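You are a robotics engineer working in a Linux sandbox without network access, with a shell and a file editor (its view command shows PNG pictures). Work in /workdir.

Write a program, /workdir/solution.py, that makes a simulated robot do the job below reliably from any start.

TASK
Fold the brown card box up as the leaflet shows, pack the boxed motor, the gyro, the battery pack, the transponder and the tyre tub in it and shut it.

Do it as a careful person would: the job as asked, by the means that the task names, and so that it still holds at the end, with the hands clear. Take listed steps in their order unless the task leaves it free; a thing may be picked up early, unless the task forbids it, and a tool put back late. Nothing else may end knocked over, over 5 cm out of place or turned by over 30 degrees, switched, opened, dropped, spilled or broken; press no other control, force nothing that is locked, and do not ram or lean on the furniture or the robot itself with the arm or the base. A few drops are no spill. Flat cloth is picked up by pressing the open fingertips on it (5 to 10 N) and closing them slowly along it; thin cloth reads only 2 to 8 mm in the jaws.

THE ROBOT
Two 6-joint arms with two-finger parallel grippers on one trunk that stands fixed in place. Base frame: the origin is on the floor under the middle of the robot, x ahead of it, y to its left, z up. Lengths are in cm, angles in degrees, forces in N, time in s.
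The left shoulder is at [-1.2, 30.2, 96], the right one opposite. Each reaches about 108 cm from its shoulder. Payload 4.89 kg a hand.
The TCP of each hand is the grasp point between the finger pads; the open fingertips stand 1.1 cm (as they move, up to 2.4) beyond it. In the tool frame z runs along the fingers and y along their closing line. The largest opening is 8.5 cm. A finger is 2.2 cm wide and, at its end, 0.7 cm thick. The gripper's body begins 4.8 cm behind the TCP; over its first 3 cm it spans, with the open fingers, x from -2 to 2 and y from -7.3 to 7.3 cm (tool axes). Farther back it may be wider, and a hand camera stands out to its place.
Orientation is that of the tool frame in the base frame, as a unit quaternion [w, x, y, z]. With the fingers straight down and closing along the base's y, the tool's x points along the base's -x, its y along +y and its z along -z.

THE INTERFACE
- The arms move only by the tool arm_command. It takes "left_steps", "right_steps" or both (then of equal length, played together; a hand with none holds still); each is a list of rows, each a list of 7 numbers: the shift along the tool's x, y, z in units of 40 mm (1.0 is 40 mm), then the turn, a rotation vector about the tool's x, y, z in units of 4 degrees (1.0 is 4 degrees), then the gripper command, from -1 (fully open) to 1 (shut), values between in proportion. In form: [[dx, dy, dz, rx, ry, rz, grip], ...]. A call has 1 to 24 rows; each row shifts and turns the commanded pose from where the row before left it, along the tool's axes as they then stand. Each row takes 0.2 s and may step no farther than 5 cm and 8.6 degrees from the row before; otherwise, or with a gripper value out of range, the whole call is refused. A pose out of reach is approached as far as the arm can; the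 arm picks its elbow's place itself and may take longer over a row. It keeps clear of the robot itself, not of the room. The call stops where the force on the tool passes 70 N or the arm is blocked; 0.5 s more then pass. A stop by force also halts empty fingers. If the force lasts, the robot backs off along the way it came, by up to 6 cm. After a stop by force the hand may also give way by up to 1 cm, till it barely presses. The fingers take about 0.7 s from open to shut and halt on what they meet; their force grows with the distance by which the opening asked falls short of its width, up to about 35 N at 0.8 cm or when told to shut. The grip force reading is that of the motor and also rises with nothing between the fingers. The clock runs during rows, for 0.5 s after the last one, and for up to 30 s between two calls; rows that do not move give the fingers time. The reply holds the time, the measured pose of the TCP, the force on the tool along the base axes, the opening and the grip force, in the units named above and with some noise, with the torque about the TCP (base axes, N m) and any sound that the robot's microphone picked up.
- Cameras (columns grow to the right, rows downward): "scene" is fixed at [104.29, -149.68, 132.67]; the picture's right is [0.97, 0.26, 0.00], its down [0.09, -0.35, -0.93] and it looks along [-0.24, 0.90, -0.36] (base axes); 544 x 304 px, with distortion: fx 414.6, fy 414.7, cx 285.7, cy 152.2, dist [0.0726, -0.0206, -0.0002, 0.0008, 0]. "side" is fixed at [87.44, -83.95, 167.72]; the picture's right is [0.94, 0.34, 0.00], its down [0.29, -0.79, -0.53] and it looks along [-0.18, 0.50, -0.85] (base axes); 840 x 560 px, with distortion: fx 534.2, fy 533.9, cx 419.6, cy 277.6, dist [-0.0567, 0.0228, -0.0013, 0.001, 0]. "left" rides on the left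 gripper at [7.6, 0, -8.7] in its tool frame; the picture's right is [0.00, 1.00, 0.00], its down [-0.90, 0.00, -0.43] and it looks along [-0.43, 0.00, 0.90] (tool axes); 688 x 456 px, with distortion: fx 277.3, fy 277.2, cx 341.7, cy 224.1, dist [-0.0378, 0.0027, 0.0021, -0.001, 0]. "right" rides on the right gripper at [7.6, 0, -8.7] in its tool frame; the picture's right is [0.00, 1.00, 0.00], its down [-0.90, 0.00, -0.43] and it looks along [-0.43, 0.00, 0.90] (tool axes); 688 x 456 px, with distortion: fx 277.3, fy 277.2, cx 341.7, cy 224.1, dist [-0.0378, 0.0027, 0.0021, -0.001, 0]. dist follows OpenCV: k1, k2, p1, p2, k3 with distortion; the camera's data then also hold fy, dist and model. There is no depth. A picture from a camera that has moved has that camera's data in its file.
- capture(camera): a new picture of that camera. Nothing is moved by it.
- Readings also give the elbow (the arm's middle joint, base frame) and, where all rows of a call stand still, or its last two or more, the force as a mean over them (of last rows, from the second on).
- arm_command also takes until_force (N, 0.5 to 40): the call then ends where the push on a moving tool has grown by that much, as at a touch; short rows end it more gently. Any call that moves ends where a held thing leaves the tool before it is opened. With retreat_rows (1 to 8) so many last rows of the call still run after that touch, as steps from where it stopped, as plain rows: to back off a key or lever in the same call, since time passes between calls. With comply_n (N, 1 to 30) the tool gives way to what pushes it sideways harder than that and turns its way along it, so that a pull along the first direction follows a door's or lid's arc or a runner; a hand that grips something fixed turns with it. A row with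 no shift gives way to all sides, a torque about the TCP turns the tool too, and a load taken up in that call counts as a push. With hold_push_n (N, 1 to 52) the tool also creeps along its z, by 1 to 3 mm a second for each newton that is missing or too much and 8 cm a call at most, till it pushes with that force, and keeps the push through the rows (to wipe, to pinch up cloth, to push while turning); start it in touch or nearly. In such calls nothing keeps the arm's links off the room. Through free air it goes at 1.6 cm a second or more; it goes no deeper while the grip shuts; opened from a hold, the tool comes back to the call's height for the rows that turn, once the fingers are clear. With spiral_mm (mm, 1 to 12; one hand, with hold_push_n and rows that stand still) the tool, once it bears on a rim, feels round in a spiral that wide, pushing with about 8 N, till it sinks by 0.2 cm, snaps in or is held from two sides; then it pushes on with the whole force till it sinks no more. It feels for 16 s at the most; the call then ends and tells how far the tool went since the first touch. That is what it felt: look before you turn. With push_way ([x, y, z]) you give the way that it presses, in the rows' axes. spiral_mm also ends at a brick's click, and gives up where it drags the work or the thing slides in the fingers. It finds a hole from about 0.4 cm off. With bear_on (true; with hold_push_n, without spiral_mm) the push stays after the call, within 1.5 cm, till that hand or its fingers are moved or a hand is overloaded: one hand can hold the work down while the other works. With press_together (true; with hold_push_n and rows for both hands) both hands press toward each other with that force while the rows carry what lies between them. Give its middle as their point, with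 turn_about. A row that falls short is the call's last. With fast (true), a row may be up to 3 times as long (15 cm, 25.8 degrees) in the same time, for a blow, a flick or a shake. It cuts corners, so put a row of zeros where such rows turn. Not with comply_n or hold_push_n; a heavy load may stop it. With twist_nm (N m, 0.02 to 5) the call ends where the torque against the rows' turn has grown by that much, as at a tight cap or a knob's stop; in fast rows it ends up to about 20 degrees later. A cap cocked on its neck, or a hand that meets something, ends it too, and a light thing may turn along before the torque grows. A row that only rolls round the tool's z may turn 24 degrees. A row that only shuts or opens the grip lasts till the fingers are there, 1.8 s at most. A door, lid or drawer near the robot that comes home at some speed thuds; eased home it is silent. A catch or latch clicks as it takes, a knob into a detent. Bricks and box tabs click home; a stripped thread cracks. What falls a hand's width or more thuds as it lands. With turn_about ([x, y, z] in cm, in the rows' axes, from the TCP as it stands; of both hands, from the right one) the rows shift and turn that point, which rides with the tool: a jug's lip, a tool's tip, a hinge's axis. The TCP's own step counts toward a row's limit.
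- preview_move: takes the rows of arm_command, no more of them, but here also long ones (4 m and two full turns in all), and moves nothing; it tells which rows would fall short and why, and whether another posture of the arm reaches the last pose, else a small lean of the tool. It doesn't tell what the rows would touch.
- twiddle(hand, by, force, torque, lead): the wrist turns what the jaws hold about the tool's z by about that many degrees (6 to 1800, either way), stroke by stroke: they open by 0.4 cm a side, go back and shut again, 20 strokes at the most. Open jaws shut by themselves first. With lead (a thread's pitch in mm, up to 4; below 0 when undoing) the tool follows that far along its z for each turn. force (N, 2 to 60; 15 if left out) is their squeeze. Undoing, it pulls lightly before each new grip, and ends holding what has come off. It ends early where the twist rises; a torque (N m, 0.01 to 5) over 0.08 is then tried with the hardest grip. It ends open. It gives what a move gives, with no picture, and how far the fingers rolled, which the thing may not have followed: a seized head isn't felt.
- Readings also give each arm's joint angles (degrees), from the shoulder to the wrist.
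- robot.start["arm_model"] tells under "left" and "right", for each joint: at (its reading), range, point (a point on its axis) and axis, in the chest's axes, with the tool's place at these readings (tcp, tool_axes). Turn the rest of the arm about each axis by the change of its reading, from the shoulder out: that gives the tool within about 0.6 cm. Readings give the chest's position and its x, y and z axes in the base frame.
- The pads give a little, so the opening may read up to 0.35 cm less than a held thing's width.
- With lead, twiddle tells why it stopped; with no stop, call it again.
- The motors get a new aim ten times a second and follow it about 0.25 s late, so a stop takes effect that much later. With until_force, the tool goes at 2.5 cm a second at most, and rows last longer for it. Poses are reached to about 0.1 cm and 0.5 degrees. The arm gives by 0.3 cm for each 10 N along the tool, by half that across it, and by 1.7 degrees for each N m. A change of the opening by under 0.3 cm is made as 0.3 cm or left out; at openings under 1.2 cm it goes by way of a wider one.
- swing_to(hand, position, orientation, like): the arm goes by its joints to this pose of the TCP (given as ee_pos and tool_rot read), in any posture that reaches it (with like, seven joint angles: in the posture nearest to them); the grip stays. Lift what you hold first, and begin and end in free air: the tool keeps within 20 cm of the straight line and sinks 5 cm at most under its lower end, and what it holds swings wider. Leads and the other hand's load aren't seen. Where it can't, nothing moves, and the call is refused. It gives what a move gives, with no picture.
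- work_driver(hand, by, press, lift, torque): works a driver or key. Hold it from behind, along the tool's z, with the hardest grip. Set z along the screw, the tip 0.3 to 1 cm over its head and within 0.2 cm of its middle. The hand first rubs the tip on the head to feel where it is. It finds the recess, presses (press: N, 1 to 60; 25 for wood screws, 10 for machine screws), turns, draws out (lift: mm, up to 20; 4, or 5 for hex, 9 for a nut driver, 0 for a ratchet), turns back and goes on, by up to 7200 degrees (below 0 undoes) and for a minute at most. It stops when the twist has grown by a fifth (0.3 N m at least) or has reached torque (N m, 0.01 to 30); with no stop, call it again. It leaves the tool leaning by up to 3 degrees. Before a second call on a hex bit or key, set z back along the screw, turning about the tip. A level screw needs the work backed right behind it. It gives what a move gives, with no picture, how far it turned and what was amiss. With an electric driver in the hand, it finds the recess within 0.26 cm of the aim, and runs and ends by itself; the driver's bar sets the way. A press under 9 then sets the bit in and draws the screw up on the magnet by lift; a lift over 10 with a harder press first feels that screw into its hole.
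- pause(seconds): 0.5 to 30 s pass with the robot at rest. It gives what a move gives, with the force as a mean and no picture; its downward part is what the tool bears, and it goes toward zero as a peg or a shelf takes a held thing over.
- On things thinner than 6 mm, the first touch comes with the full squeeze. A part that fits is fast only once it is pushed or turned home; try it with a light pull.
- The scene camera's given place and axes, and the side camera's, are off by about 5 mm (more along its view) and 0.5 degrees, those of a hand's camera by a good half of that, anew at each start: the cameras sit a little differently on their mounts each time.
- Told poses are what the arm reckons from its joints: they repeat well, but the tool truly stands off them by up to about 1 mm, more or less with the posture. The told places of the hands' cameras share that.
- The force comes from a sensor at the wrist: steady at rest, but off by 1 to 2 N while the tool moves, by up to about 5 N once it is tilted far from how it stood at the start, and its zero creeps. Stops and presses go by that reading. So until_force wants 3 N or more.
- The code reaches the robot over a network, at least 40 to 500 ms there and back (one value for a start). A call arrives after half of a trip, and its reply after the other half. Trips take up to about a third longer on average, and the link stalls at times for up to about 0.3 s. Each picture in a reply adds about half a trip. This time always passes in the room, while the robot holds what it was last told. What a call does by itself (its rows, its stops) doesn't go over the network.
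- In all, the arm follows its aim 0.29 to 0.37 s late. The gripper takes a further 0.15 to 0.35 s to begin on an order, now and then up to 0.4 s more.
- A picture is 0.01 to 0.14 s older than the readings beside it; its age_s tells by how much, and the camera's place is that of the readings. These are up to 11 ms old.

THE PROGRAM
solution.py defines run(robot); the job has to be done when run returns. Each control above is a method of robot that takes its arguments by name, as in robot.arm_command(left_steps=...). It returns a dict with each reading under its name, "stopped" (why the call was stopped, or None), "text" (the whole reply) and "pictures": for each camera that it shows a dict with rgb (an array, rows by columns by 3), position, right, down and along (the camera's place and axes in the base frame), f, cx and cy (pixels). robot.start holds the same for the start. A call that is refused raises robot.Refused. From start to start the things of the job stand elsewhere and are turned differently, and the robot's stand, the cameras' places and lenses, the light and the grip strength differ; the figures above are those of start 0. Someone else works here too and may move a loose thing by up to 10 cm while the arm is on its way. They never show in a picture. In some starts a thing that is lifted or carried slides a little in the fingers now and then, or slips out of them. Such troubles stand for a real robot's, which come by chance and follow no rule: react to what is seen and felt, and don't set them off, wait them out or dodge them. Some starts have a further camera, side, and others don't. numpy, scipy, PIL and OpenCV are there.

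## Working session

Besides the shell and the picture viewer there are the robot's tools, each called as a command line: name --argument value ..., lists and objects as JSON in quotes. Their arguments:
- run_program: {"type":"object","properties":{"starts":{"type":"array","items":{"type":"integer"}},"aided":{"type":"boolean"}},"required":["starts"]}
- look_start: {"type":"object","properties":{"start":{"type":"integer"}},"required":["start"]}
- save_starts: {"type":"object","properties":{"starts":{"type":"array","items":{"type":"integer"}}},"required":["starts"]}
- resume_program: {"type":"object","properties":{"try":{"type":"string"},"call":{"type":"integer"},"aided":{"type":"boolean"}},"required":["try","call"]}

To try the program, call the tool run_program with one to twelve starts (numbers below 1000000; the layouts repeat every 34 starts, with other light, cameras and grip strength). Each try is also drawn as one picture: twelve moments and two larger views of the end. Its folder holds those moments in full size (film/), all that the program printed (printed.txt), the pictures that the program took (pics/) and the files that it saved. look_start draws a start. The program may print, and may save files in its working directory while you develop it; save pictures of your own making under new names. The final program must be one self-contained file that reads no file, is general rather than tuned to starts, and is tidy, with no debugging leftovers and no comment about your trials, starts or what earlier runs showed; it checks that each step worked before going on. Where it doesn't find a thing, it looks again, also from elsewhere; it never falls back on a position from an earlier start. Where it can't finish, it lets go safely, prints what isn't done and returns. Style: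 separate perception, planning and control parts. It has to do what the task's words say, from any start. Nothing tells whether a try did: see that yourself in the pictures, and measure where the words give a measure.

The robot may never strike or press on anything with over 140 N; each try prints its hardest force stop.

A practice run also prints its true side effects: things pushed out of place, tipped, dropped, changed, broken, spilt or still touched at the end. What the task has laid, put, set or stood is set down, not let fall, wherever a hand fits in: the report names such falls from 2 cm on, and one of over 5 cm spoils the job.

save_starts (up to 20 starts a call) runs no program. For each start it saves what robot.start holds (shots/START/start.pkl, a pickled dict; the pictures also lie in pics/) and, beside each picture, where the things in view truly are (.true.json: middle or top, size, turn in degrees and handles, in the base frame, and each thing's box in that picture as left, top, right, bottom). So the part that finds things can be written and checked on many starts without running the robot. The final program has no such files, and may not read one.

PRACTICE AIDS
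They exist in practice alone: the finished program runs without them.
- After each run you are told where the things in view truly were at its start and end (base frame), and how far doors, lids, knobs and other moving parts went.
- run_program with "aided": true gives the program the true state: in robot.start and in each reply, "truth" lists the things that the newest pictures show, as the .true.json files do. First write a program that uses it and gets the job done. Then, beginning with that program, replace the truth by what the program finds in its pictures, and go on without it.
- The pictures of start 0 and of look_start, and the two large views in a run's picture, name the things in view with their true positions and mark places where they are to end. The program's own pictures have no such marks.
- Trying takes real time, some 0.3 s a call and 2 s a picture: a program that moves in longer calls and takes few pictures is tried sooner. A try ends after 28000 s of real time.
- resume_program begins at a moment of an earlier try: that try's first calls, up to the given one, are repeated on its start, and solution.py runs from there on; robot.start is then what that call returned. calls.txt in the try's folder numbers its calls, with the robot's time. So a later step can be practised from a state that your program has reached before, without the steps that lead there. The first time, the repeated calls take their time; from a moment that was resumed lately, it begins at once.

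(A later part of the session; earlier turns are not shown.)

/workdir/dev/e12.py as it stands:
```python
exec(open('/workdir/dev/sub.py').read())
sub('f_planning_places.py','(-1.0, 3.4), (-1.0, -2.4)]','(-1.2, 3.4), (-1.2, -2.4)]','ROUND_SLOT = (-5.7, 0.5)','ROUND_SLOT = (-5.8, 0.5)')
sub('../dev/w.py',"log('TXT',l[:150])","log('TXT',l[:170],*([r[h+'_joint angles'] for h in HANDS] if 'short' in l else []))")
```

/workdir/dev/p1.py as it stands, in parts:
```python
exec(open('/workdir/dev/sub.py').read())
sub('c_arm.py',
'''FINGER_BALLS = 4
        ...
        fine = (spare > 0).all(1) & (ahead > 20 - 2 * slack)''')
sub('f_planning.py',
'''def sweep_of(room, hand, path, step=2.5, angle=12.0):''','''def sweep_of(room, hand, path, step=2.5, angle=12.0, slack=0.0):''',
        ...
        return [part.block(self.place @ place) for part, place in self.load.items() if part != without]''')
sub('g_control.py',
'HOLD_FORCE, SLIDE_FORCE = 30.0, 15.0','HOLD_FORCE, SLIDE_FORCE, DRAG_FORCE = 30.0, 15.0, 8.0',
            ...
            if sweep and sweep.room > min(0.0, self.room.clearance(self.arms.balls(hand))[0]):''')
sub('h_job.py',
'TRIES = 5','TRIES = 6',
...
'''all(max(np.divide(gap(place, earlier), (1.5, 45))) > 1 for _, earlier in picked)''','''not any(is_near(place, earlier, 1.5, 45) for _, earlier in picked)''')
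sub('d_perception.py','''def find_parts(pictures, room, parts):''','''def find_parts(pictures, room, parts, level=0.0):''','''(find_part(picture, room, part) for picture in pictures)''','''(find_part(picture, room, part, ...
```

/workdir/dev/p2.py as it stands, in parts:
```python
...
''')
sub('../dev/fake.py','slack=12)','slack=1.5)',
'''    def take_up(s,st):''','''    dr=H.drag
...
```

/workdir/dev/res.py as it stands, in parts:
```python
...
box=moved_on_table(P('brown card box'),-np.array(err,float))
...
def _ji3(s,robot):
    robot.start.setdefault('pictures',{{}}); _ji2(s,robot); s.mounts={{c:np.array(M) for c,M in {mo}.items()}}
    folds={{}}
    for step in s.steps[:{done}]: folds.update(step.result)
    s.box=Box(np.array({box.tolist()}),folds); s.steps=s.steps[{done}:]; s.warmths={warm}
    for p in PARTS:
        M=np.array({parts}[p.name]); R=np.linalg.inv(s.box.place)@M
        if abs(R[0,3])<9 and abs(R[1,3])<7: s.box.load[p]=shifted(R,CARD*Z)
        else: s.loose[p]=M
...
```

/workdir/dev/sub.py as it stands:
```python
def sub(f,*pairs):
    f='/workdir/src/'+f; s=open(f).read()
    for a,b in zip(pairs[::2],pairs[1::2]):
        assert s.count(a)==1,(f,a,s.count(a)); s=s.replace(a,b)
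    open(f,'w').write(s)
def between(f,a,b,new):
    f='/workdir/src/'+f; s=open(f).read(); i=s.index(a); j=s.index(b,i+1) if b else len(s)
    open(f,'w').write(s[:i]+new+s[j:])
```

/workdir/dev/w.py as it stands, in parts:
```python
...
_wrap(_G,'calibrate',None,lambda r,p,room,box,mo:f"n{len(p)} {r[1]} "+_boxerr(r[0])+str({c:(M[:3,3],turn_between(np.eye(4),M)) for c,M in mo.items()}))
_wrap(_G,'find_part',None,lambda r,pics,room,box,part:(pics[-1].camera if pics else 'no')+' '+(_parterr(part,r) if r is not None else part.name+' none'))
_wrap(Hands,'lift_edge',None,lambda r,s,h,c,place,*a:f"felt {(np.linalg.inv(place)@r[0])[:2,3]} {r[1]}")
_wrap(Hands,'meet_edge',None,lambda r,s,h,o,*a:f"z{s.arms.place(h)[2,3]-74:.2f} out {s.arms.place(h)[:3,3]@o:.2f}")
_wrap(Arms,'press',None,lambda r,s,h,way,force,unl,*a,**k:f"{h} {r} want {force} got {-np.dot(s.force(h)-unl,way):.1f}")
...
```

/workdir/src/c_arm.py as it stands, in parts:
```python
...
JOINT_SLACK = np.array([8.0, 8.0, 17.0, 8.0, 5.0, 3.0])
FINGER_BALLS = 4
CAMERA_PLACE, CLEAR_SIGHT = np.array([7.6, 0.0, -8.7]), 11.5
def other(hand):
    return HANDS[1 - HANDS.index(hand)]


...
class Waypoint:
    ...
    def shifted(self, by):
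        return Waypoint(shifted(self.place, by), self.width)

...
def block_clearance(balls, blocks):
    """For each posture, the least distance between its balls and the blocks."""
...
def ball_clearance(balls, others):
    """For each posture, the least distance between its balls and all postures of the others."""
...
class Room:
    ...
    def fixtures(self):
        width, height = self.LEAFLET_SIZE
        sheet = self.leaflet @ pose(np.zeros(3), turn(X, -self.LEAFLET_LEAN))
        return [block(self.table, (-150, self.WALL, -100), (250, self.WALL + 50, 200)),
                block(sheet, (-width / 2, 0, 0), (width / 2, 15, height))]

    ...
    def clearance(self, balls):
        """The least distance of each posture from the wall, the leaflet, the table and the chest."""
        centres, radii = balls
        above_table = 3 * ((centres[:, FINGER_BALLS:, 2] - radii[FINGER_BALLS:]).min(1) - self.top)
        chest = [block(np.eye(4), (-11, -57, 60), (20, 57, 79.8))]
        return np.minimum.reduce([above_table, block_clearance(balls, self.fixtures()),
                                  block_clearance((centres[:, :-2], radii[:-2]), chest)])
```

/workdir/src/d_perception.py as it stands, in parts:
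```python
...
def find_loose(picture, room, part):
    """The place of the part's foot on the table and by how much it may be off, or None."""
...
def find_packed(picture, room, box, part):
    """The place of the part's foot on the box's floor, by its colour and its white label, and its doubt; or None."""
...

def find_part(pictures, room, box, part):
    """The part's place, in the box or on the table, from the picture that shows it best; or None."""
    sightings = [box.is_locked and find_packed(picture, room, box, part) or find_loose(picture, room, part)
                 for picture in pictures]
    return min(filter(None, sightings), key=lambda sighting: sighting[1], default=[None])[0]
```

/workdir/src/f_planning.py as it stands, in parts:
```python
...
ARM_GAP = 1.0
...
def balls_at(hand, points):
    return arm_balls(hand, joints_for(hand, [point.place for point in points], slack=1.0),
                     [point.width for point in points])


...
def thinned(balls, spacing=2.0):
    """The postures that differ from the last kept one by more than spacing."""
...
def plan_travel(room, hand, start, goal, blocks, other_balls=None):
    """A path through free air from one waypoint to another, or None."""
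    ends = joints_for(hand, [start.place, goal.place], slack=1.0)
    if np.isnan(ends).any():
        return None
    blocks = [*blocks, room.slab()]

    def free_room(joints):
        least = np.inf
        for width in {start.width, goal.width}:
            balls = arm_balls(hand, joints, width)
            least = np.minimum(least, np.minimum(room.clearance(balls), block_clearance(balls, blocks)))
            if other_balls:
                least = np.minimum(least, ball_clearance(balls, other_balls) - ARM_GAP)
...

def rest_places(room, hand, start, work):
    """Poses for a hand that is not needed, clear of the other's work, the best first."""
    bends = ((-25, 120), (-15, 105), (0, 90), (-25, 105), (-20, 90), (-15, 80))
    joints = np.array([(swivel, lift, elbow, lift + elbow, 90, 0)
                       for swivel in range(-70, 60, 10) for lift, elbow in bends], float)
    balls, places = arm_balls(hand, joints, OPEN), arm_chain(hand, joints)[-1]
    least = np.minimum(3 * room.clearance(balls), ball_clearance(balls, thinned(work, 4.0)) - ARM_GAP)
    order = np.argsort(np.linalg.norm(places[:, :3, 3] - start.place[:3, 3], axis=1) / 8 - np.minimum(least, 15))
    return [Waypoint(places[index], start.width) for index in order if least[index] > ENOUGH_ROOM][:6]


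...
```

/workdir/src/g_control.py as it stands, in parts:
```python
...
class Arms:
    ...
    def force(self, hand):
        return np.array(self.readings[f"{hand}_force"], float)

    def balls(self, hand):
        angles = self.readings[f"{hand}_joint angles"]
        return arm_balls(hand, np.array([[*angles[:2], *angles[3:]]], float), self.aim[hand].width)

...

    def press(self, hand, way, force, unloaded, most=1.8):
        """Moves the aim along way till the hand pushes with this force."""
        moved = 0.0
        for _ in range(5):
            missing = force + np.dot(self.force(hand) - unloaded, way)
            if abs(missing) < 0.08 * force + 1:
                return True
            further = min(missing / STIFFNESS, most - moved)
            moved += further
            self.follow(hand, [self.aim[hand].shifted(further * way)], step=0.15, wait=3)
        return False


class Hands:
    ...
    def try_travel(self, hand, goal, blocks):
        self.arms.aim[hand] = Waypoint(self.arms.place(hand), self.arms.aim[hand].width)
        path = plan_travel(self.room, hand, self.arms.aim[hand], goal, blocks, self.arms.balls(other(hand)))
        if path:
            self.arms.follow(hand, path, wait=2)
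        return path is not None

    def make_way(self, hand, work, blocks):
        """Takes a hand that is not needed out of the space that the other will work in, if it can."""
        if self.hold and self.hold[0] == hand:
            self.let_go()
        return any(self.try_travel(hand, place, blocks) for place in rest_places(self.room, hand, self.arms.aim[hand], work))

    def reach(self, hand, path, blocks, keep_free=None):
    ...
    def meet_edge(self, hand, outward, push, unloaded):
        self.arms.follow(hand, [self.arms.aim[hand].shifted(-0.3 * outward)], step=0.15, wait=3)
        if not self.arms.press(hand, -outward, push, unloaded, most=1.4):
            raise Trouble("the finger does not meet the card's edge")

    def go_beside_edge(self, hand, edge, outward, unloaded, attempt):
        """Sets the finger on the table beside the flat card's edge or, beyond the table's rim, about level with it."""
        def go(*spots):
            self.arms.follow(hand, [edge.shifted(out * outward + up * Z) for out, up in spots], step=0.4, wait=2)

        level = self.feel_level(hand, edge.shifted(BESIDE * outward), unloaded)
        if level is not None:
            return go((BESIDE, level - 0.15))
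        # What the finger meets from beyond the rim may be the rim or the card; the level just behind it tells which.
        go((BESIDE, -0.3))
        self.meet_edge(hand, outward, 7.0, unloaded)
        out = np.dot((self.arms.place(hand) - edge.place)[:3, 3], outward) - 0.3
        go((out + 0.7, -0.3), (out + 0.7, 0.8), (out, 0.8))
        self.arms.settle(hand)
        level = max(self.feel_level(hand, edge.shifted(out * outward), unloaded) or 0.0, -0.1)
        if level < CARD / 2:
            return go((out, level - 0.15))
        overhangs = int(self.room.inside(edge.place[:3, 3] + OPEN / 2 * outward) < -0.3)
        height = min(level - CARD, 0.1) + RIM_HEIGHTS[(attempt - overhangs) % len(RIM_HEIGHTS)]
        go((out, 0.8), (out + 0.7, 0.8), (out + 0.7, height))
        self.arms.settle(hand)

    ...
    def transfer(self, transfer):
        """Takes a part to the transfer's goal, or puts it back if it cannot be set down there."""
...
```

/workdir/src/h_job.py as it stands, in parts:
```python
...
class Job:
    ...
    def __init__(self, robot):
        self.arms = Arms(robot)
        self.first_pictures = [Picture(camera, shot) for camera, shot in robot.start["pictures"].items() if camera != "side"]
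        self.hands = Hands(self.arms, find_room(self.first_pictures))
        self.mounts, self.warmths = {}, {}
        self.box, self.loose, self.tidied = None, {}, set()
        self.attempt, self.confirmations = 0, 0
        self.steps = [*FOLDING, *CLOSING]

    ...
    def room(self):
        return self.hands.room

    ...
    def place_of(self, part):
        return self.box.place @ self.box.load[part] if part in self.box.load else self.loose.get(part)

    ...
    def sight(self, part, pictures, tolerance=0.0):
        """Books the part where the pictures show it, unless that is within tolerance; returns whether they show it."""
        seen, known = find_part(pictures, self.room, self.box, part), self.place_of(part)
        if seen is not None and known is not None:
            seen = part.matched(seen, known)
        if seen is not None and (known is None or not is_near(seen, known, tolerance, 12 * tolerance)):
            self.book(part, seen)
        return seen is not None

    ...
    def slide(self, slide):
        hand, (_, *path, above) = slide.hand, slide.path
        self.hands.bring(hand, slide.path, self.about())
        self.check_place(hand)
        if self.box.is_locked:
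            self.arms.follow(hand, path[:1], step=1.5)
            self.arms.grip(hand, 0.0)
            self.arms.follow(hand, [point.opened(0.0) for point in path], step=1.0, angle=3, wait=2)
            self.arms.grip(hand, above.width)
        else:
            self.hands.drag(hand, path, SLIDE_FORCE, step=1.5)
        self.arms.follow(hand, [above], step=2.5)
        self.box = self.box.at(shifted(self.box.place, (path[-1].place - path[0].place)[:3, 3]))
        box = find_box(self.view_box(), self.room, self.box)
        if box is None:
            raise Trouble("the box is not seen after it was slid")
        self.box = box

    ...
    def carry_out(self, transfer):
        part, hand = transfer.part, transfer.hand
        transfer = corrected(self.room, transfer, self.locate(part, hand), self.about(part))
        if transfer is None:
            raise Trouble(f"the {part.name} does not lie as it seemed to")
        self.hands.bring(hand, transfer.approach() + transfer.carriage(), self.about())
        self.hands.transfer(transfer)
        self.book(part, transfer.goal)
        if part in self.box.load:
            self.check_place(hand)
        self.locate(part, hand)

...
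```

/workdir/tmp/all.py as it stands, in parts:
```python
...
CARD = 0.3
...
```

```bash
cd /workdir; python - <<'P'
exec(open('/workdir/dev/sub.py').read())
between('d_perception.py','def find_part(',None,'''def find_part(pictures, room, box, part, may_be_packed):
    """The part's place, on the table or perhaps in the box, from the picture that shows it best; or None."""
    sightings = [may_be_packed and find_packed(picture, room, box, part) or find_loose(picture, room, part)
                 for picture in pictures]
    for place, _ in sorted(filter(None, sightings), key=lambda sighting: sighting[1]):
        if may_be_packed or block_clearance((place[None, None, :3, 3], 0.0), box.blocks())[0] > 0.8:
            return place
    return None
''')
sub('h_job.py','find_part(pictures, self.room, self.box, part), self.place_of(part)','find_part(pictures, self.room, self.box, part, part in self.offered), self.place_of(part)',
'self.box, self.loose, self.tidied = None, {}, set()','self.box, self.loose, self.offered, self.tidied = None, {}, set(), set()',
'''        self.hands.transfer(transfer)
''','''        if self.box.is_locked:
            self.offered.add(part)
        self.hands.transfer(transfer)
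''')
sub('c_arm.py','''        return np.minimum.reduce([above_table, block_clearance(balls, self.fixtures()),
                                  block_clearance((centres[:, :-2], radii[:-2]), chest)])
''','''        ends = [0, 1, CAMERA_BALL]
        own_shoulder = np.linalg.norm(centres[:, ends, None] - centres[:, None, -3:], axis=-1) - radii[ends, None] - radii[-3:]
        return np.minimum.reduce([above_table, block_clearance(balls, self.fixtures()), own_shoulder.min((1, 2)) - 1.5,
                                  block_clearance((centres[:, :-2], radii[:-2]), chest)])
''','FINGER_BALLS = 4','FINGER_BALLS, CAMERA_BALL = 4, 19','from the wall, the leaflet, the table and the chest.','from the wall, the leaflet, the table and the robot itself.')
sub('f_planning.py','''    if np.isnan(ends).any():
        return None
    blocks = [*blocks''','''    if np.isnan(ends).any() or (other_balls and ball_clearance(balls_at(hand, [goal]), other_balls)[0] < 0):
        return None
    blocks = [*blocks''')
sub('g_control.py','''        return any(self.try_travel(hand, place, blocks) for place in rest_places(self.room, hand, self.arms.aim[hand], work))
''','''        places = rest_places(self.room, hand, self.arms.aim[hand], work, self.arms.balls(other(hand)))
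        return any(self.try_travel(hand, place, blocks) for place in places)
''')
sub('f_planning.py','def rest_places(room, hand, start, work):','def rest_places(room, hand, start, work, other_balls):',
'''    least = np.minimum(3 * room.clearance(balls), ball_clearance(balls, thinned(work, 4.0)) - ARM_GAP)
''','''    least = np.minimum.reduce([3 * room.clearance(balls), ball_clearance(balls, thinned(work, 4.0)) - ARM_GAP,
                               3 * ball_clearance(balls, other_balls)])
''')
sub('../dev/w.py','lambda r,pics,room,box,part:','lambda r,pics,room,box,part,*a:','''out {s.arms.place(h)[:3,3]@o:.2f}")''','''out {s.arms.place(h)[:3,3]@o:.2f} F {(s.arms.force(h)-a[1])@o:.1f} {(s.arms.force(h)-a[1])[2]:.1f}")''')
sub('../dev/res.py',"s.box.load[p]=shifted(R,CARD*Z)","s.box.load[p]=shifted(R,CARD*Z); s.offered.add(p)")
P
cat dev/fake.py | head -70; cat dev/both.sh
```

```text
import sys,pickle,time,os; os.environ.setdefault('OMP_NUM_THREADS','1'); os.environ.setdefault('OPENBLAS_NUM_THREADS','1')
exec(open('/workdir/dev/ld.py').read())
class Fake:
    class Refused(Exception): pass
    def __init__(s,start):
        s.start=pickle.load(open(f'/workdir/shots/{start}/start.pkl','rb')); s.t=0; s.calls=0; s.pics=0; s.room=trueroom(start); t=truth(start)
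        s.T={h:pose(s.start[h+'_ee_pos'],Rotation.from_quat(np.roll(s.start[h+'_tool_rot'],-1)).as_matrix()) for h in HANDS}
        s.w={h:8.5 for h in HANDS}; P=lambda n:pose([*t[n]['centre'][:2],74],turn(Z,t[n]['yaw']))
        s.box=P('brown card box'); s.parts={p:P(p.name) for p in PARTS}; s.held={}; s.extra={h:np.zeros(3) for h in HANDS}; s.thick=0; s.sliding=None; s.log=[]
    def tip(s,h): return carry(s.T[h],tip_length(s.w[h])*Z)
    def rep(s,stopped=None):
        r=dict(stopped=stopped,text='',clock=s.t)
        for h,T in s.T.items():
            q=joints_for(h,[T],slack=1.5)[0]; assert not np.isnan(q).any(),(h,T)
            r.update({h+'_ee_pos':T[:3,3].copy(),h+'_tool_rot':np.roll(Rotation.from_matrix(T[:3,:3]).as_quat(),1),h+'_width':s.held[h][2] if h in s.held else s.w[h],
              h+'_force':[0,0,0],h+'_joint angles':[*q[:2],0,*q[2:]],h+'_grasp_force':0})
        return r
    def arm_command(s,left_steps=None,right_steps=None,until_force=None,**kw):
        s.calls+=1
        for h,rows in(('left',left_steps),('right',right_steps)):
            if not rows: continue
            assert len(rows)<=24
            for r in rows:
                r=np.array(r); assert np.linalg.norm(r[:3])*4<=5 and np.linalg.norm(r[3:6])*4<=8.6,r
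                if until_force==4 and r is not None and s.held.get(h,[0])[0] and (s.T[h]@s.held[h][1])[2,3]<74.2: break
                s.T[h]=s.T[h]@pose(r[:3]*4,Rotation.from_rotvec(np.radians(r[3:6]*4)).as_matrix()); s.w[h]=(1-r[6])*4.25
                if h in s.held and s.w[h]>.5:
                    p,M,_=s.held.pop(h)
                    if p: Q=s.T[h]@M; s.parts[p]=pose([*Q[:2,3],74],turn(Z,bearing(Q[:3,0])))
                elif h not in s.held and s.w[h]<.1:
                    for p,Q in s.parts.items():
                        if np.linalg.norm(s.tip(h)-Q[:3,3]-Z)<2.2: s.held[h]=(p,np.linalg.inv(s.T[h])@Q,3.)
                    b=carry(np.linalg.inv(s.box),s.tip(h))
                    if np.linalg.norm(b[:2]-(0,-7.3))<.9 and b[2]<3.2: s.held[h]=(None,None,.93)
            n=len(rows)
        s.t+=.2*n+.8
        return s.rep("force" if until_force and until_force<6 else None)
    def capture(s,camera): s.pics+=1; return dict(text='',pictures={camera:None})
def fake_run(start,mode=""):
    f=Fake(start); saved=dict(m.__dict__); J=m.Job; H=m.Hands; keep=(J.slide,J.carry_out,J.take_up,H.lift_edge,m.Arms.press); log=f.log
    class Pic:
        def __init__(s,c,*a): s.camera=c
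    m.Picture=Pic; m.find_room=lambda p:f.room; m.find_leaflet=lambda *a:f.room.leaflet
    m.find_box=lambda p,r,last=None:(last.at(f.box) if last else Box(f.box)) if p else None; m.track_box=lambda p,r,b:b.at(f.box); m.has_moved=lambda *a:False; m.calibrate=lambda p,r,b,mo:(log.append(f'cal{len(p)}') or b,True)
    m.find_part=lambda p,r,b,part:f.parts[part] if p else None; m.fold_state=lambda p,r,b,n,o:{k:b.folds[k] for k in o[0]}
    m.usual_warmths=lambda *a:{}; H.lift_edge=lambda s,h,c,place,r,p:place; m.Arms.press=lambda *a,**k:True
    def slide(s,sl):
        a,b=sl.path[1].place,sl.path[-2].place; M=b@np.linalg.inv(a); old=f.box
        new=M@f.box if s.box.is_locked else pose(f.box[:3,3]+.74*(b-a)[:3,3],turn(Z,.38*bearing(M[:3,0]))@f.box[:3,:3])
        def fb(p,r,last=None): f.box=new; return last.at(new) if p else None
        m.find_box=fb; keep[0](s,sl); r=rel(f.room.table,new); log.append(f'S{sl.hand[0]}{r[0]:.0f},{r[1]:.0f},{wrapped(r[2]-90):.0f}')
    def move_part(s,t):
        into_box=t.goal[2,3]>74.1
        r=rel(f.room.table,t.goal); lean=np.degrees(np.arccos(-t.grasp.place[2,2]))
        log.append(f"{t.part.name[:3]}{t.hand[0].upper()}{lean:.0f}h{t.height:.0f}"+('@%.0f,%.0f,%.0f'%tuple(rel(f.box,t.goal)*(1,1,1/90)) if into_box else f'>{r[0]:.0f},{r[1]:.0f}')); keep[1](s,t)
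    dr=H.drag
    def drag(s,h,path,force,step):
        dr(s,h,path,force,step)
        if force==DRAG_FORCE:
            p=min(f.parts,key=lambda p:np.linalg.norm(f.parts[p][:3,3]-path[0].place[:3,3])); f.parts[p]=shifted(f.parts[p],.7*(path[-1].place-path[0].place)[:3,3])
            log.append(f"D{p.name[:3]}{h[0]}{np.degrees(np.arccos(-path[0].place[2,2])):.0f}>%.0f,%.0f"%tuple(rel(f.room.table,f.parts[p])[:2]))
    H.drag=drag
    def take_up(s,st):
        t=keep[2](s,st); log.append(t.hand[0]+'%.0f'%(np.degrees(np.arccos(min(1,-t.hold.place[2,2])))/10)); return t
    J.slide,J.carry_out,J.take_up=slide,move_part,take_up
    m.print=lambda t:log.append('['+t[:90]+']') if 'folded, p' not in t else log.append('OK')
    t=time.time(); pn,ini,si=J.pack_next,J.__init__,J.settle_in; fn=f'/workdir/tmp/pk{start}.pkl'
    if mode=='save':
        def pack_next(s):
            pickle.dump((f.T,f.w,f.box,{p.name:q for p,q in f.parts.items()},s.box.folds),open(fn,'wb')); raise SystemExit
#!/bin/bash
# dev/both.sh "[layouts]" [save|load]
cd /workdir; python dev/fake.py "list($1)[::2]" $2 > tmp/f0.txt 2>&1 & python dev/fake.py "list($1)[1::2]" $2 > tmp/f1.txt 2>&1; wait
cat tmp/f0.txt tmp/f1.txt | sort -n | sed 's/Mishap: //g; s/cal4 //g' | cut -c1-${W:-220}
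```

```bash
cd /workdir; python - <<'P'
exec(open('/workdir/dev/sub.py').read())
sub('g_control.py','''[:3, 3], outward) - 0.3
        go((out + 0.7, -0.3), (out + 0.7, 0.8), (out, 0.8))''','''[:3, 3], outward) - 0.45
        go((out + 0.85, -0.3), (out + 0.85, 0.8), (out, 0.8))''','go((out, 0.8), (out + 0.7, 0.8), (out + 0.7, height))','go((out, 0.8), (out + 0.85, 0.8), (out + 0.85, height))',
'''    def press(self, hand, way, force, unloaded, most=1.8):
        """Moves the aim along way till the hand pushes with this force."""
        moved = 0.0
        for _ in range(5):
            missing = force + np.dot(self.force(hand) - unloaded, way)
''','''    def press(self, hand, way, force, unloaded, most=1.8, friction=0.0):
        """Moves the aim along way till the hand pushes with this force, over what its friction on the table takes."""
        moved = 0.0
        for _ in range(6):
            missing = force + np.dot(self.force(hand) - unloaded, way + friction * Z)
''','push, unloaded, most=1.4)','push, unloaded, most=1.5, friction=0.4)')
sub('../dev/fake.py','lambda p,r,b,part:','lambda p,r,b,part,*a:','lambda s,h,c,place,r,p:place','lambda s,h,c,place,*a:(place,True)')
P
time W=170 dev/both.sh "[0,5,11,20,25,26,30,31,32,33]"
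```

```text
0 traL0h5>5,23 tyrL0h5>5,5 Sr51,14,-4 Sr49,12,-4 r3 r4 r2 r3 l3 r4 r3 r4 l3 l4 l4 gyrR15h8@-1,3,1 batR15h8@4,3,1 traR0h8@4,-2,1 boxR30h8@-1,-2,-1 tyrR0h8@-6,0,1 l3 l3 OK 
5 traL0h5>7,19 tyrL0h5>15,27 Sr50,14,8 Sr49,14,6 r3 r4 r0 r3 r0 r4 r3 r3 r3 l4 l4 batR15h8@-1,3,-1 boxR0h8@4,3,1 gyrR44h8@4,-2,-1 traR0h8@-1,-2,-1 tyrR0h8@-6,1,-0 l3 l3 O
11 tyrR0h5>7,31 Sl42,14,22 Sr39,12,24 Sr38,12,24 r3 l4 r0 l0 r0 l0 l3 l3 r3 r4 r4 Sl52,13,29 boxL30h8@4,3,-1 batL15h8@-1,3,-1 Dgyrl50>80,35 Dgyrl32>77,32 gyrL44h5>75,21 [
20 traL0h5>5,19 tyrL0h5>21,33 Sr37,11,-180 Sr33,10,-180 Sr32,9,-180 l3 r4 l0 l3 r2 r0 l3 l3 r3 r4 r3 traL0h8@4,3,-1 Dboxr56>79,39 Dboxr38>78,36 boxR44h5>65,25 boxR0h8@4,-
25 traL0h5>17,33 Sr33,10,-178 Sr31,9,-178 l3 r4 l0 l3 r2 r0 l3 l3 r3 r4 r4 traL0h8@4,3,1 gyrR15h8@4,-2,1 batR15h8@-1,3,1 boxR15h8@-1,-2,1 tyrL0h8@-6,0,-0 r3 r3 OK | sim 9
26 Sl54,15,9 Sl54,14,9 l4 Sl53,9,9 Sl52,8,9 l4 l4 l0 r0 l2 l3 tyrR0h5>7,25 Sl43,11,22 Sl41,12,24 l4 r3 r4 r4 Sl42,12,24 traR30h8@4,3,-1 boxL30h8@-1,3,1 gyrL44h5>61,21 gyr
30 tyrL0h5>13,27 Sr52,14,-3 Sr51,14,-1 r3 r4 r2 r3 r2 r4 r3 r4 l3 l4 l3 batR15h8@4,3,1 boxR0h8@4,-2,-1 gyrR44h8@-1,-2,1 traR0h8@-1,3,-1 tyrR0h8@-6,0,-1 l3 l3 OK | sim 103
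31 Sr51,14,-5 Sr50,12,-4 r3 r4 r2 r3 r2 r4 r3 r4 l3 l4 l4 boxR0h8@4,3,-1 batR30h8@-1,3,1 gyrR56h5>69,23 gyrR0h8@4,-2,-1 traR0h8@-1,-2,-1 tyrR0h8@-6,0,-1 l3 l3 OK | sim 10
32 tyrR0h5>19,39 Sr51,11,-13 Sr49,9,-13 r3 r4 r2 r3 l3 r3 r3 r4 l3 l4 l4 boxR0h8@4,3,1 traR0h8@4,-2,-1 gyrR15h8@-1,3,-1 batR44h5>71,19 batR0h8@-1,-2,1 tyrR0h8@-6,0,2 l3 l
33 tyrL0h5>9,21 Sr50,14,8 Sr49,14,6 r3 r4 r0 r3 r0 r4 r3 r3 r3 l4 l4 traR0h8@4,3,-1 boxR0h8@4,-2,-1 gyrR30h8@-1,-2,-1 batR44h8@-1,3,-1 tyrR0h8@-6,0,-0 l3 l3 OK | sim 972 
real	5m39.808s
user	9m26.533s
sys	0m17.574s
```

```bash
cd /workdir; ls; tail -n 30 tmp/f0.txt | cut -c1-300; tail -n 30 tmp/f1.txt | cut -c1-300
```

```text
dev
pics
runs
shots
solution.py
src
start0
tmp
0 cal4 traL0h5>5,23 tyrL0h5>5,5 Sr51,14,-4 Sr49,12,-4 cal4 r3 r4 r2 r3 l3 r4 r3 r4 l3 l4 l4 gyrR15h8@-1,3,1 batR15h8@4,3,1 traR0h8@4,-2,1 boxR30h8@-1,-2,-1 tyrR0h8@-6,0,1 l3 l3 OK | sim 1071 calls 329 pics 69 cpu 49
11 cal4 tyrR0h5>7,31 Sl42,14,22 Sr39,12,24 Sr38,12,24 cal4 r3 l4 r0 l0 r0 l0 l3 l3 r3 r4 r4 Sl52,13,29 boxL30h8@4,3,-1 batL15h8@-1,3,-1 Dgyrl50>80,35 Dgyrl32>77,32 gyrL44h5>75,21 [Mishap: the gyro does not lie as it seemed to.] gyrL0h8@4,-2,1 traL30h8@-1,-2,-1 tyrR0h5>27,21 tyrL0h8@-6,0,0 r3 r3 OK |
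25 cal4 traL0h5>17,33 Sr33,10,-178 Sr31,9,-178 cal4 l3 r4 l0 l3 r2 r0 l3 l3 r3 r4 r4 traL0h8@4,3,1 gyrR15h8@4,-2,1 batR15h8@-1,3,1 boxR15h8@-1,-2,1 tyrL0h8@-6,0,-0 r3 r3 OK | sim 974 calls 308 pics 67 cpu 33
30 cal4 tyrL0h5>13,27 Sr52,14,-3 Sr51,14,-1 cal4 r3 r4 r2 r3 r2 r4 r3 r4 l3 l4 l3 batR15h8@4,3,1 boxR0h8@4,-2,-1 gyrR44h8@-1,-2,1 traR0h8@-1,3,-1 tyrR0h8@-6,0,-1 l3 l3 OK | sim 1030 calls 317 pics 67 cpu 48
32 cal4 tyrR0h5>19,39 Sr51,11,-13 Sr49,9,-13 cal4 r3 r4 r2 r3 l3 r3 r3 r4 l3 l4 l4 boxR0h8@4,3,1 traR0h8@4,-2,-1 gyrR15h8@-1,3,-1 batR44h5>71,19 batR0h8@-1,-2,1 tyrR0h8@-6,0,2 l3 l3 OK | sim 1153 calls 347 pics 69 cpu 41
5 cal4 traL0h5>7,19 tyrL0h5>15,27 Sr50,14,8 Sr49,14,6 cal4 r3 r4 r0 r3 r0 r4 r3 r3 r3 l4 l4 batR15h8@-1,3,-1 boxR0h8@4,3,1 gyrR44h8@4,-2,-1 traR0h8@-1,-2,-1 tyrR0h8@-6,1,-0 l3 l3 OK | sim 1018 calls 315 pics 69 cpu 42
20 cal4 traL0h5>5,19 tyrL0h5>21,33 Sr37,11,-180 Sr33,10,-180 Sr32,9,-180 cal4 l3 r4 l0 l3 r2 r0 l3 l3 r3 r4 r3 traL0h8@4,3,-1 Dboxr56>79,39 Dboxr38>78,36 boxR44h5>65,25 boxR0h8@4,-2,-1 gyrR30h8@-1,3,1 batR44h8@-1,-2,1 tyrL0h8@-6,0,-0 r3 r3 OK | sim 1094 calls 349 pics 77 cpu 39
26 cal4 Sl54,15,9 Sl54,14,9 cal4 l4 Sl53,9,9 Sl52,8,9 l4 l4 l0 r0 l2 l3 tyrR0h5>7,25 Sl43,11,22 Sl41,12,24 l4 r3 r4 r4 Sl42,12,24 traR30h8@4,3,-1 boxL30h8@-1,3,1 gyrL44h5>61,21 gyrL0h8@4,-2,-1 Dbatl62>76,40 Dbatl50>75,37 Dbatl32>74,33 batL56h8>59,21 batL0h8@-1,-2,-1 tyrR0h8@-6,0,-0 r1 [Mishap: no pl
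31 cal4 Sr51,14,-5 Sr50,12,-4 cal4 r3 r4 r2 r3 r2 r4 r3 r4 l3 l4 l4 boxR0h8@4,3,-1 batR30h8@-1,3,1 gyrR56h5>69,23 gyrR0h8@4,-2,-1 traR0h8@-1,-2,-1 tyrR0h8@-6,0,-1 l3 l3 OK | sim 1014 calls 314 pics 67 cpu 35
33 cal4 tyrL0h5>9,21 Sr50,14,8 Sr49,14,6 cal4 r3 r4 r0 r3 r0 r4 r3 r3 r3 l4 l4 traR0h8@4,3,-1 boxR0h8@4,-2,-1 gyrR30h8@-1,-2,-1 batR44h8@-1,3,-1 tyrR0h8@-6,0,-0 l3 l3 OK | sim 972 calls 303 pics 67 cpu 34
```

```bash
cd /workdir; wc -l src/*; cat dev/mk.sh; cat dev/w.py; cat dev/ef.py; cat dev/both.sh; cat dev/lg.sh
```

```text
   118 src/a_geometry.py
   176 src/b_box.py
   221 src/c_arm.py
   472 src/d_perception.py
   282 src/e_strokes.py
   267 src/f_planning.py
   282 src/f_planning_places.py
   333 src/g_control.py
   352 src/h_job.py
  2503 total
#!/bin/bash
cd /workdir; python - "$@" <<'P'
import sys,glob
open('solution.py','w').write('\n\n'.join(open(f).read() for f in sorted(glob.glob('src/*.py'))+sys.argv[1:]))
P
import json as _json, time as _time, traceback as _tb
np.set_printoptions(precision=2, suppress=True, linewidth=200)
_L=open('log.txt','a'); _S={'calls':0,'truth':{},'job':None,'clock':0}
def log(*a): _L.write(f"[{_S['calls']} {_S['clock']:.0f}s] "+' '.join(map(str,a))+'\n'); _L.flush()
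_print=print
def print(*a): _print(f"[{_S['calls']}]",*a); log('PRINT',*a)
def _angles(): return {t['name'].replace('brown card box ',''):round(t['now']) for t in _S.get('now',[]) if 'now' in t}
def _boxerr(box):
    b=_S['truth'].get('brown card box')
    if not b or box is None: return ''
    return f"boxerr {carry(np.linalg.inv(box.place),b['centre'])[:2]} {wrapped(b['yaw']-bearing(box.place[:3,0])):.1f}"
def _rel(job,p):
    M=np.linalg.inv(job.room.table)@p; return f"({M[0,3]:.1f},{M[1,3]:.1f},{bearing(M[:3,0]):.0f})"
def _wrap(owner,name,before=None,after=None):
    f=getattr(owner,name) if not isinstance(owner,dict) else owner[name]
    def g(*a,**k):
        if before: log(name,before(*a,**k))
        t=_time.process_time()
        try: r=f(*a,**k)
        except Trouble as e: log(name,'TROUBLE',e); raise
        if after: log(name,'->',after(r,*a,**k),f'cpu{_time.process_time()-t:.0f}')
        return r
    if isinstance(owner,dict): owner[name]=g
    else: setattr(owner,name,g)
def _parterr(part,place):
    t=_S['truth'].get(part.name)
    return f"{part.name} err {np.array(t['centre'][:2])-place[:2,3]} {wrapped(t['yaw']-bearing(place[:3,0]),180):.0f}" if t else part.name
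_G=globals()
_wrap(Job,'survey',None,lambda r,j,*a,**k:_boxerr(j.box)+' at '+_rel(j,j.box.place)+' '+'; '.join(_parterr(p,q) for p,q in j.loose.items()))
_wrap(Job,'check_place',None,lambda r,j,h,*a,**k:h+' '+_boxerr(j.box))
_wrap(Job,'check_fold',None,lambda r,j,*a,**k:_boxerr(j.box))
_wrap(Job,'slide',lambda j,s,*a:s.hand+' from '+_rel(j,j.box.place),lambda r,j,s,*a:_rel(j,j.box.place)+_boxerr(j.box))
_wrap(Job,'settle_in',None,lambda r,j:_boxerr(j.box))
_wrap(Job,'take_up',lambda j,s:'======== '+s.title,lambda r,j,s:f"{r.hand} rolled {r.rolled} hold {r.hold.place[:3,3]} lean {np.degrees(np.arccos(min(1,-r.hold.place[2,2]))):.0f}")
_wrap(Job,'carry_out',lambda j,t,*a,**k:f"======== {t.part.name} {t.hand} lean {np.degrees(np.arccos(min(1,-t.grasp.place[2,2]))):.0f} h{t.height} {_rel(j,t.start)} > {_rel(j,t.goal)} {k}",lambda r,j,t,*a,**k:_parterr(t.part,t.goal))
_wrap(_G,'fold_state',None,lambda r,p,room,box,name,*a,**k:f"{ {k:round(v) for k,v in r.items()} } n{len(p)} truth { {k:v for k,v in _angles().items() if v} }")
_wrap(Hands,'pinch_home',None,lambda r,*a:r)
_wrap(_G,'plan_place',None,lambda r,room,box,steps,*a:f"{len(steps)} steps "+(_rel(_S['job'],r[0]) if r else 'none'))
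_wrap(_G,'calibrate',None,lambda r,p,room,box,mo:f"n{len(p)} {r[1]} "+_boxerr(r[0])+str({c:(M[:3,3],turn_between(np.eye(4),M)) for c,M in mo.items()}))
_wrap(_G,'find_part',None,lambda r,pics,room,box,part,*a:(pics[-1].camera if pics else 'no')+' '+(_parterr(part,r) if r is not None else part.name+' none'))
_wrap(Hands,'lift_edge',None,lambda r,s,h,c,place,*a:f"felt {(np.linalg.inv(place)@r[0])[:2,3]} {r[1]}")
_wrap(Hands,'meet_edge',None,lambda r,s,h,o,*a:f"z{s.arms.place(h)[2,3]-74:.2f} out {s.arms.place(h)[:3,3]@o:.2f} F {(s.arms.force(h)-a[1])@o:.1f} {(s.arms.force(h)-a[1])[2]:.1f}")
_wrap(Arms,'press',None,lambda r,s,h,way,force,unl,*a,**k:f"{h} {r} want {force} got {-np.dot(s.force(h)-unl,way):.1f}")
_wrap(Arms,'grip',None,lambda r,s,h,w,*a,**k:f"{h} {w:.1f} got {s.width(h)}")
_cf=Job.check_fold
def _cf2(s,step,o):
    try: _cf(s,step,o)
    finally:
        if step is SHUTTING:
            un=[]
            for k in range(1):
                for p in s.view(carry(s.box.place,(0,0,4)),30,unlike=un): un.append(s.arms.place(p.camera))
            log('extra views',_angles())
Job.check_fold=_cf2
_init=Job.__init__
def _ji(s,robot): _S['job']=s; _init(s,robot)
Job.__init__=_ji
_run=run
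def _spy(robot):
    for nm in('arm_command','capture'):
        def f(_o=getattr(robot,nm),_n=nm,**k):
            r=_o(**k); _S['calls']+=1; _S['clock']=r.get('clock',_S['clock'])
            if _n=='capture':
                _S['now']=r.get('truth') or []
                for t in _S['now']: _S['truth'][t['name']]=t
                open('truth.jsonl','a').write(_json.dumps([_S['calls'],_S['now']])+'\n')
            else:
                fs={h:np.round(r[h+'_force'],0) for h in HANDS if k.get(h+'_steps')}
                if r['stopped']: log('STOP',r['stopped'][:150],fs)
                elif any(np.linalg.norm(v)>45 for v in fs.values()): log('FORCE',fs)
                for l in r['text'].split('\n'):
                    if not re.match(r'(left|right)[_ ](ee_pos|tool_rot|mean|force|torque|width|grasp|joint|elbow)|chest|clock|hardest|stops so|truth',l) and len(l)>3 and not r['stopped']: log('TXT',l[:170],*([r[h+'_joint angles'] for h in HANDS] if 'short' in l else []))
            return r
        setattr(robot,nm,f)
def run(robot):
    _spy(robot)
    try: _run(robot)
    except Exception: log(_tb.format_exc()); raise
    log('END cpu',_time.process_time())
_wrap(Hands,'feel_level',None,lambda r,*a:f"{r}"[:6])
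_wrap(Job,'draw_near',lambda j,p:f"======== {p.name} {_rel(j,j.loose[p])}",lambda r,j,p:f"{r} {_rel(j,j.place_of(p))} "+_parterr(p,j.place_of(p)))
import re,sys,glob
for r in sorted(sum([glob.glob(f'/workdir/runs/{a}*') for a in sys.argv[1:]],[])):
    L=open(r+'/log.txt').read().split('\n'); t=None
    for i,l in enumerate(L):
        if 'take_up ========' in l: t=l.split('======== ')[1]; pr=[]; fl=None
        if 'feel_level ->' in l: fl=l.split('-> ')[1].split()[0]; pr=[]
        if 'press ->' in l and t: pr.append(l.split('got ')[1].split()[0])
        if 'take_up ->' in l: who=l.split('-> ')[1][:18]
        if 'lift_edge TROUBLE' in l or ('lift_edge ->' in l and '-a' in sys.argv):
            nx=[m for m in L[i:i+14] if 'fold_state' in m]
            print(r.split('/')[-1], l.split(']')[0][1:], t[:24], who,'level',fl,pr, l.split('lift_edge')[1][:30], nx[0].split('-> ')[1].split(' n')[0][:30] if nx else '')
#!/bin/bash
# dev/both.sh "[layouts]" [save|load]
cd /workdir; python dev/fake.py "list($1)[::2]" $2 > tmp/f0.txt 2>&1 & python dev/fake.py "list($1)[1::2]" $2 > tmp/f1.txt 2>&1; wait
cat tmp/f0.txt tmp/f1.txt | sort -n | sed 's/Mishap: //g; s/cal4 //g' | cut -c1-${W:-220}
#!/bin/bash
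# dev/lg.sh run [from] [to]
awk -v a=${2:-0} -v b=${3:-99999} '{n=substr($1,2)+0; if (substr($1,1,1)!="[" || (n>=a && n<=b)) print}' /workdir/runs/$1/log.txt | grep -v "find_part\|press -> .* True" | sed 's/ cpu[0-2]$//; s/stopped in //; s/the commanded pose.*{/{/; s/array//g; s/'"'"'//g' | cut -c1-${W:-230}
```

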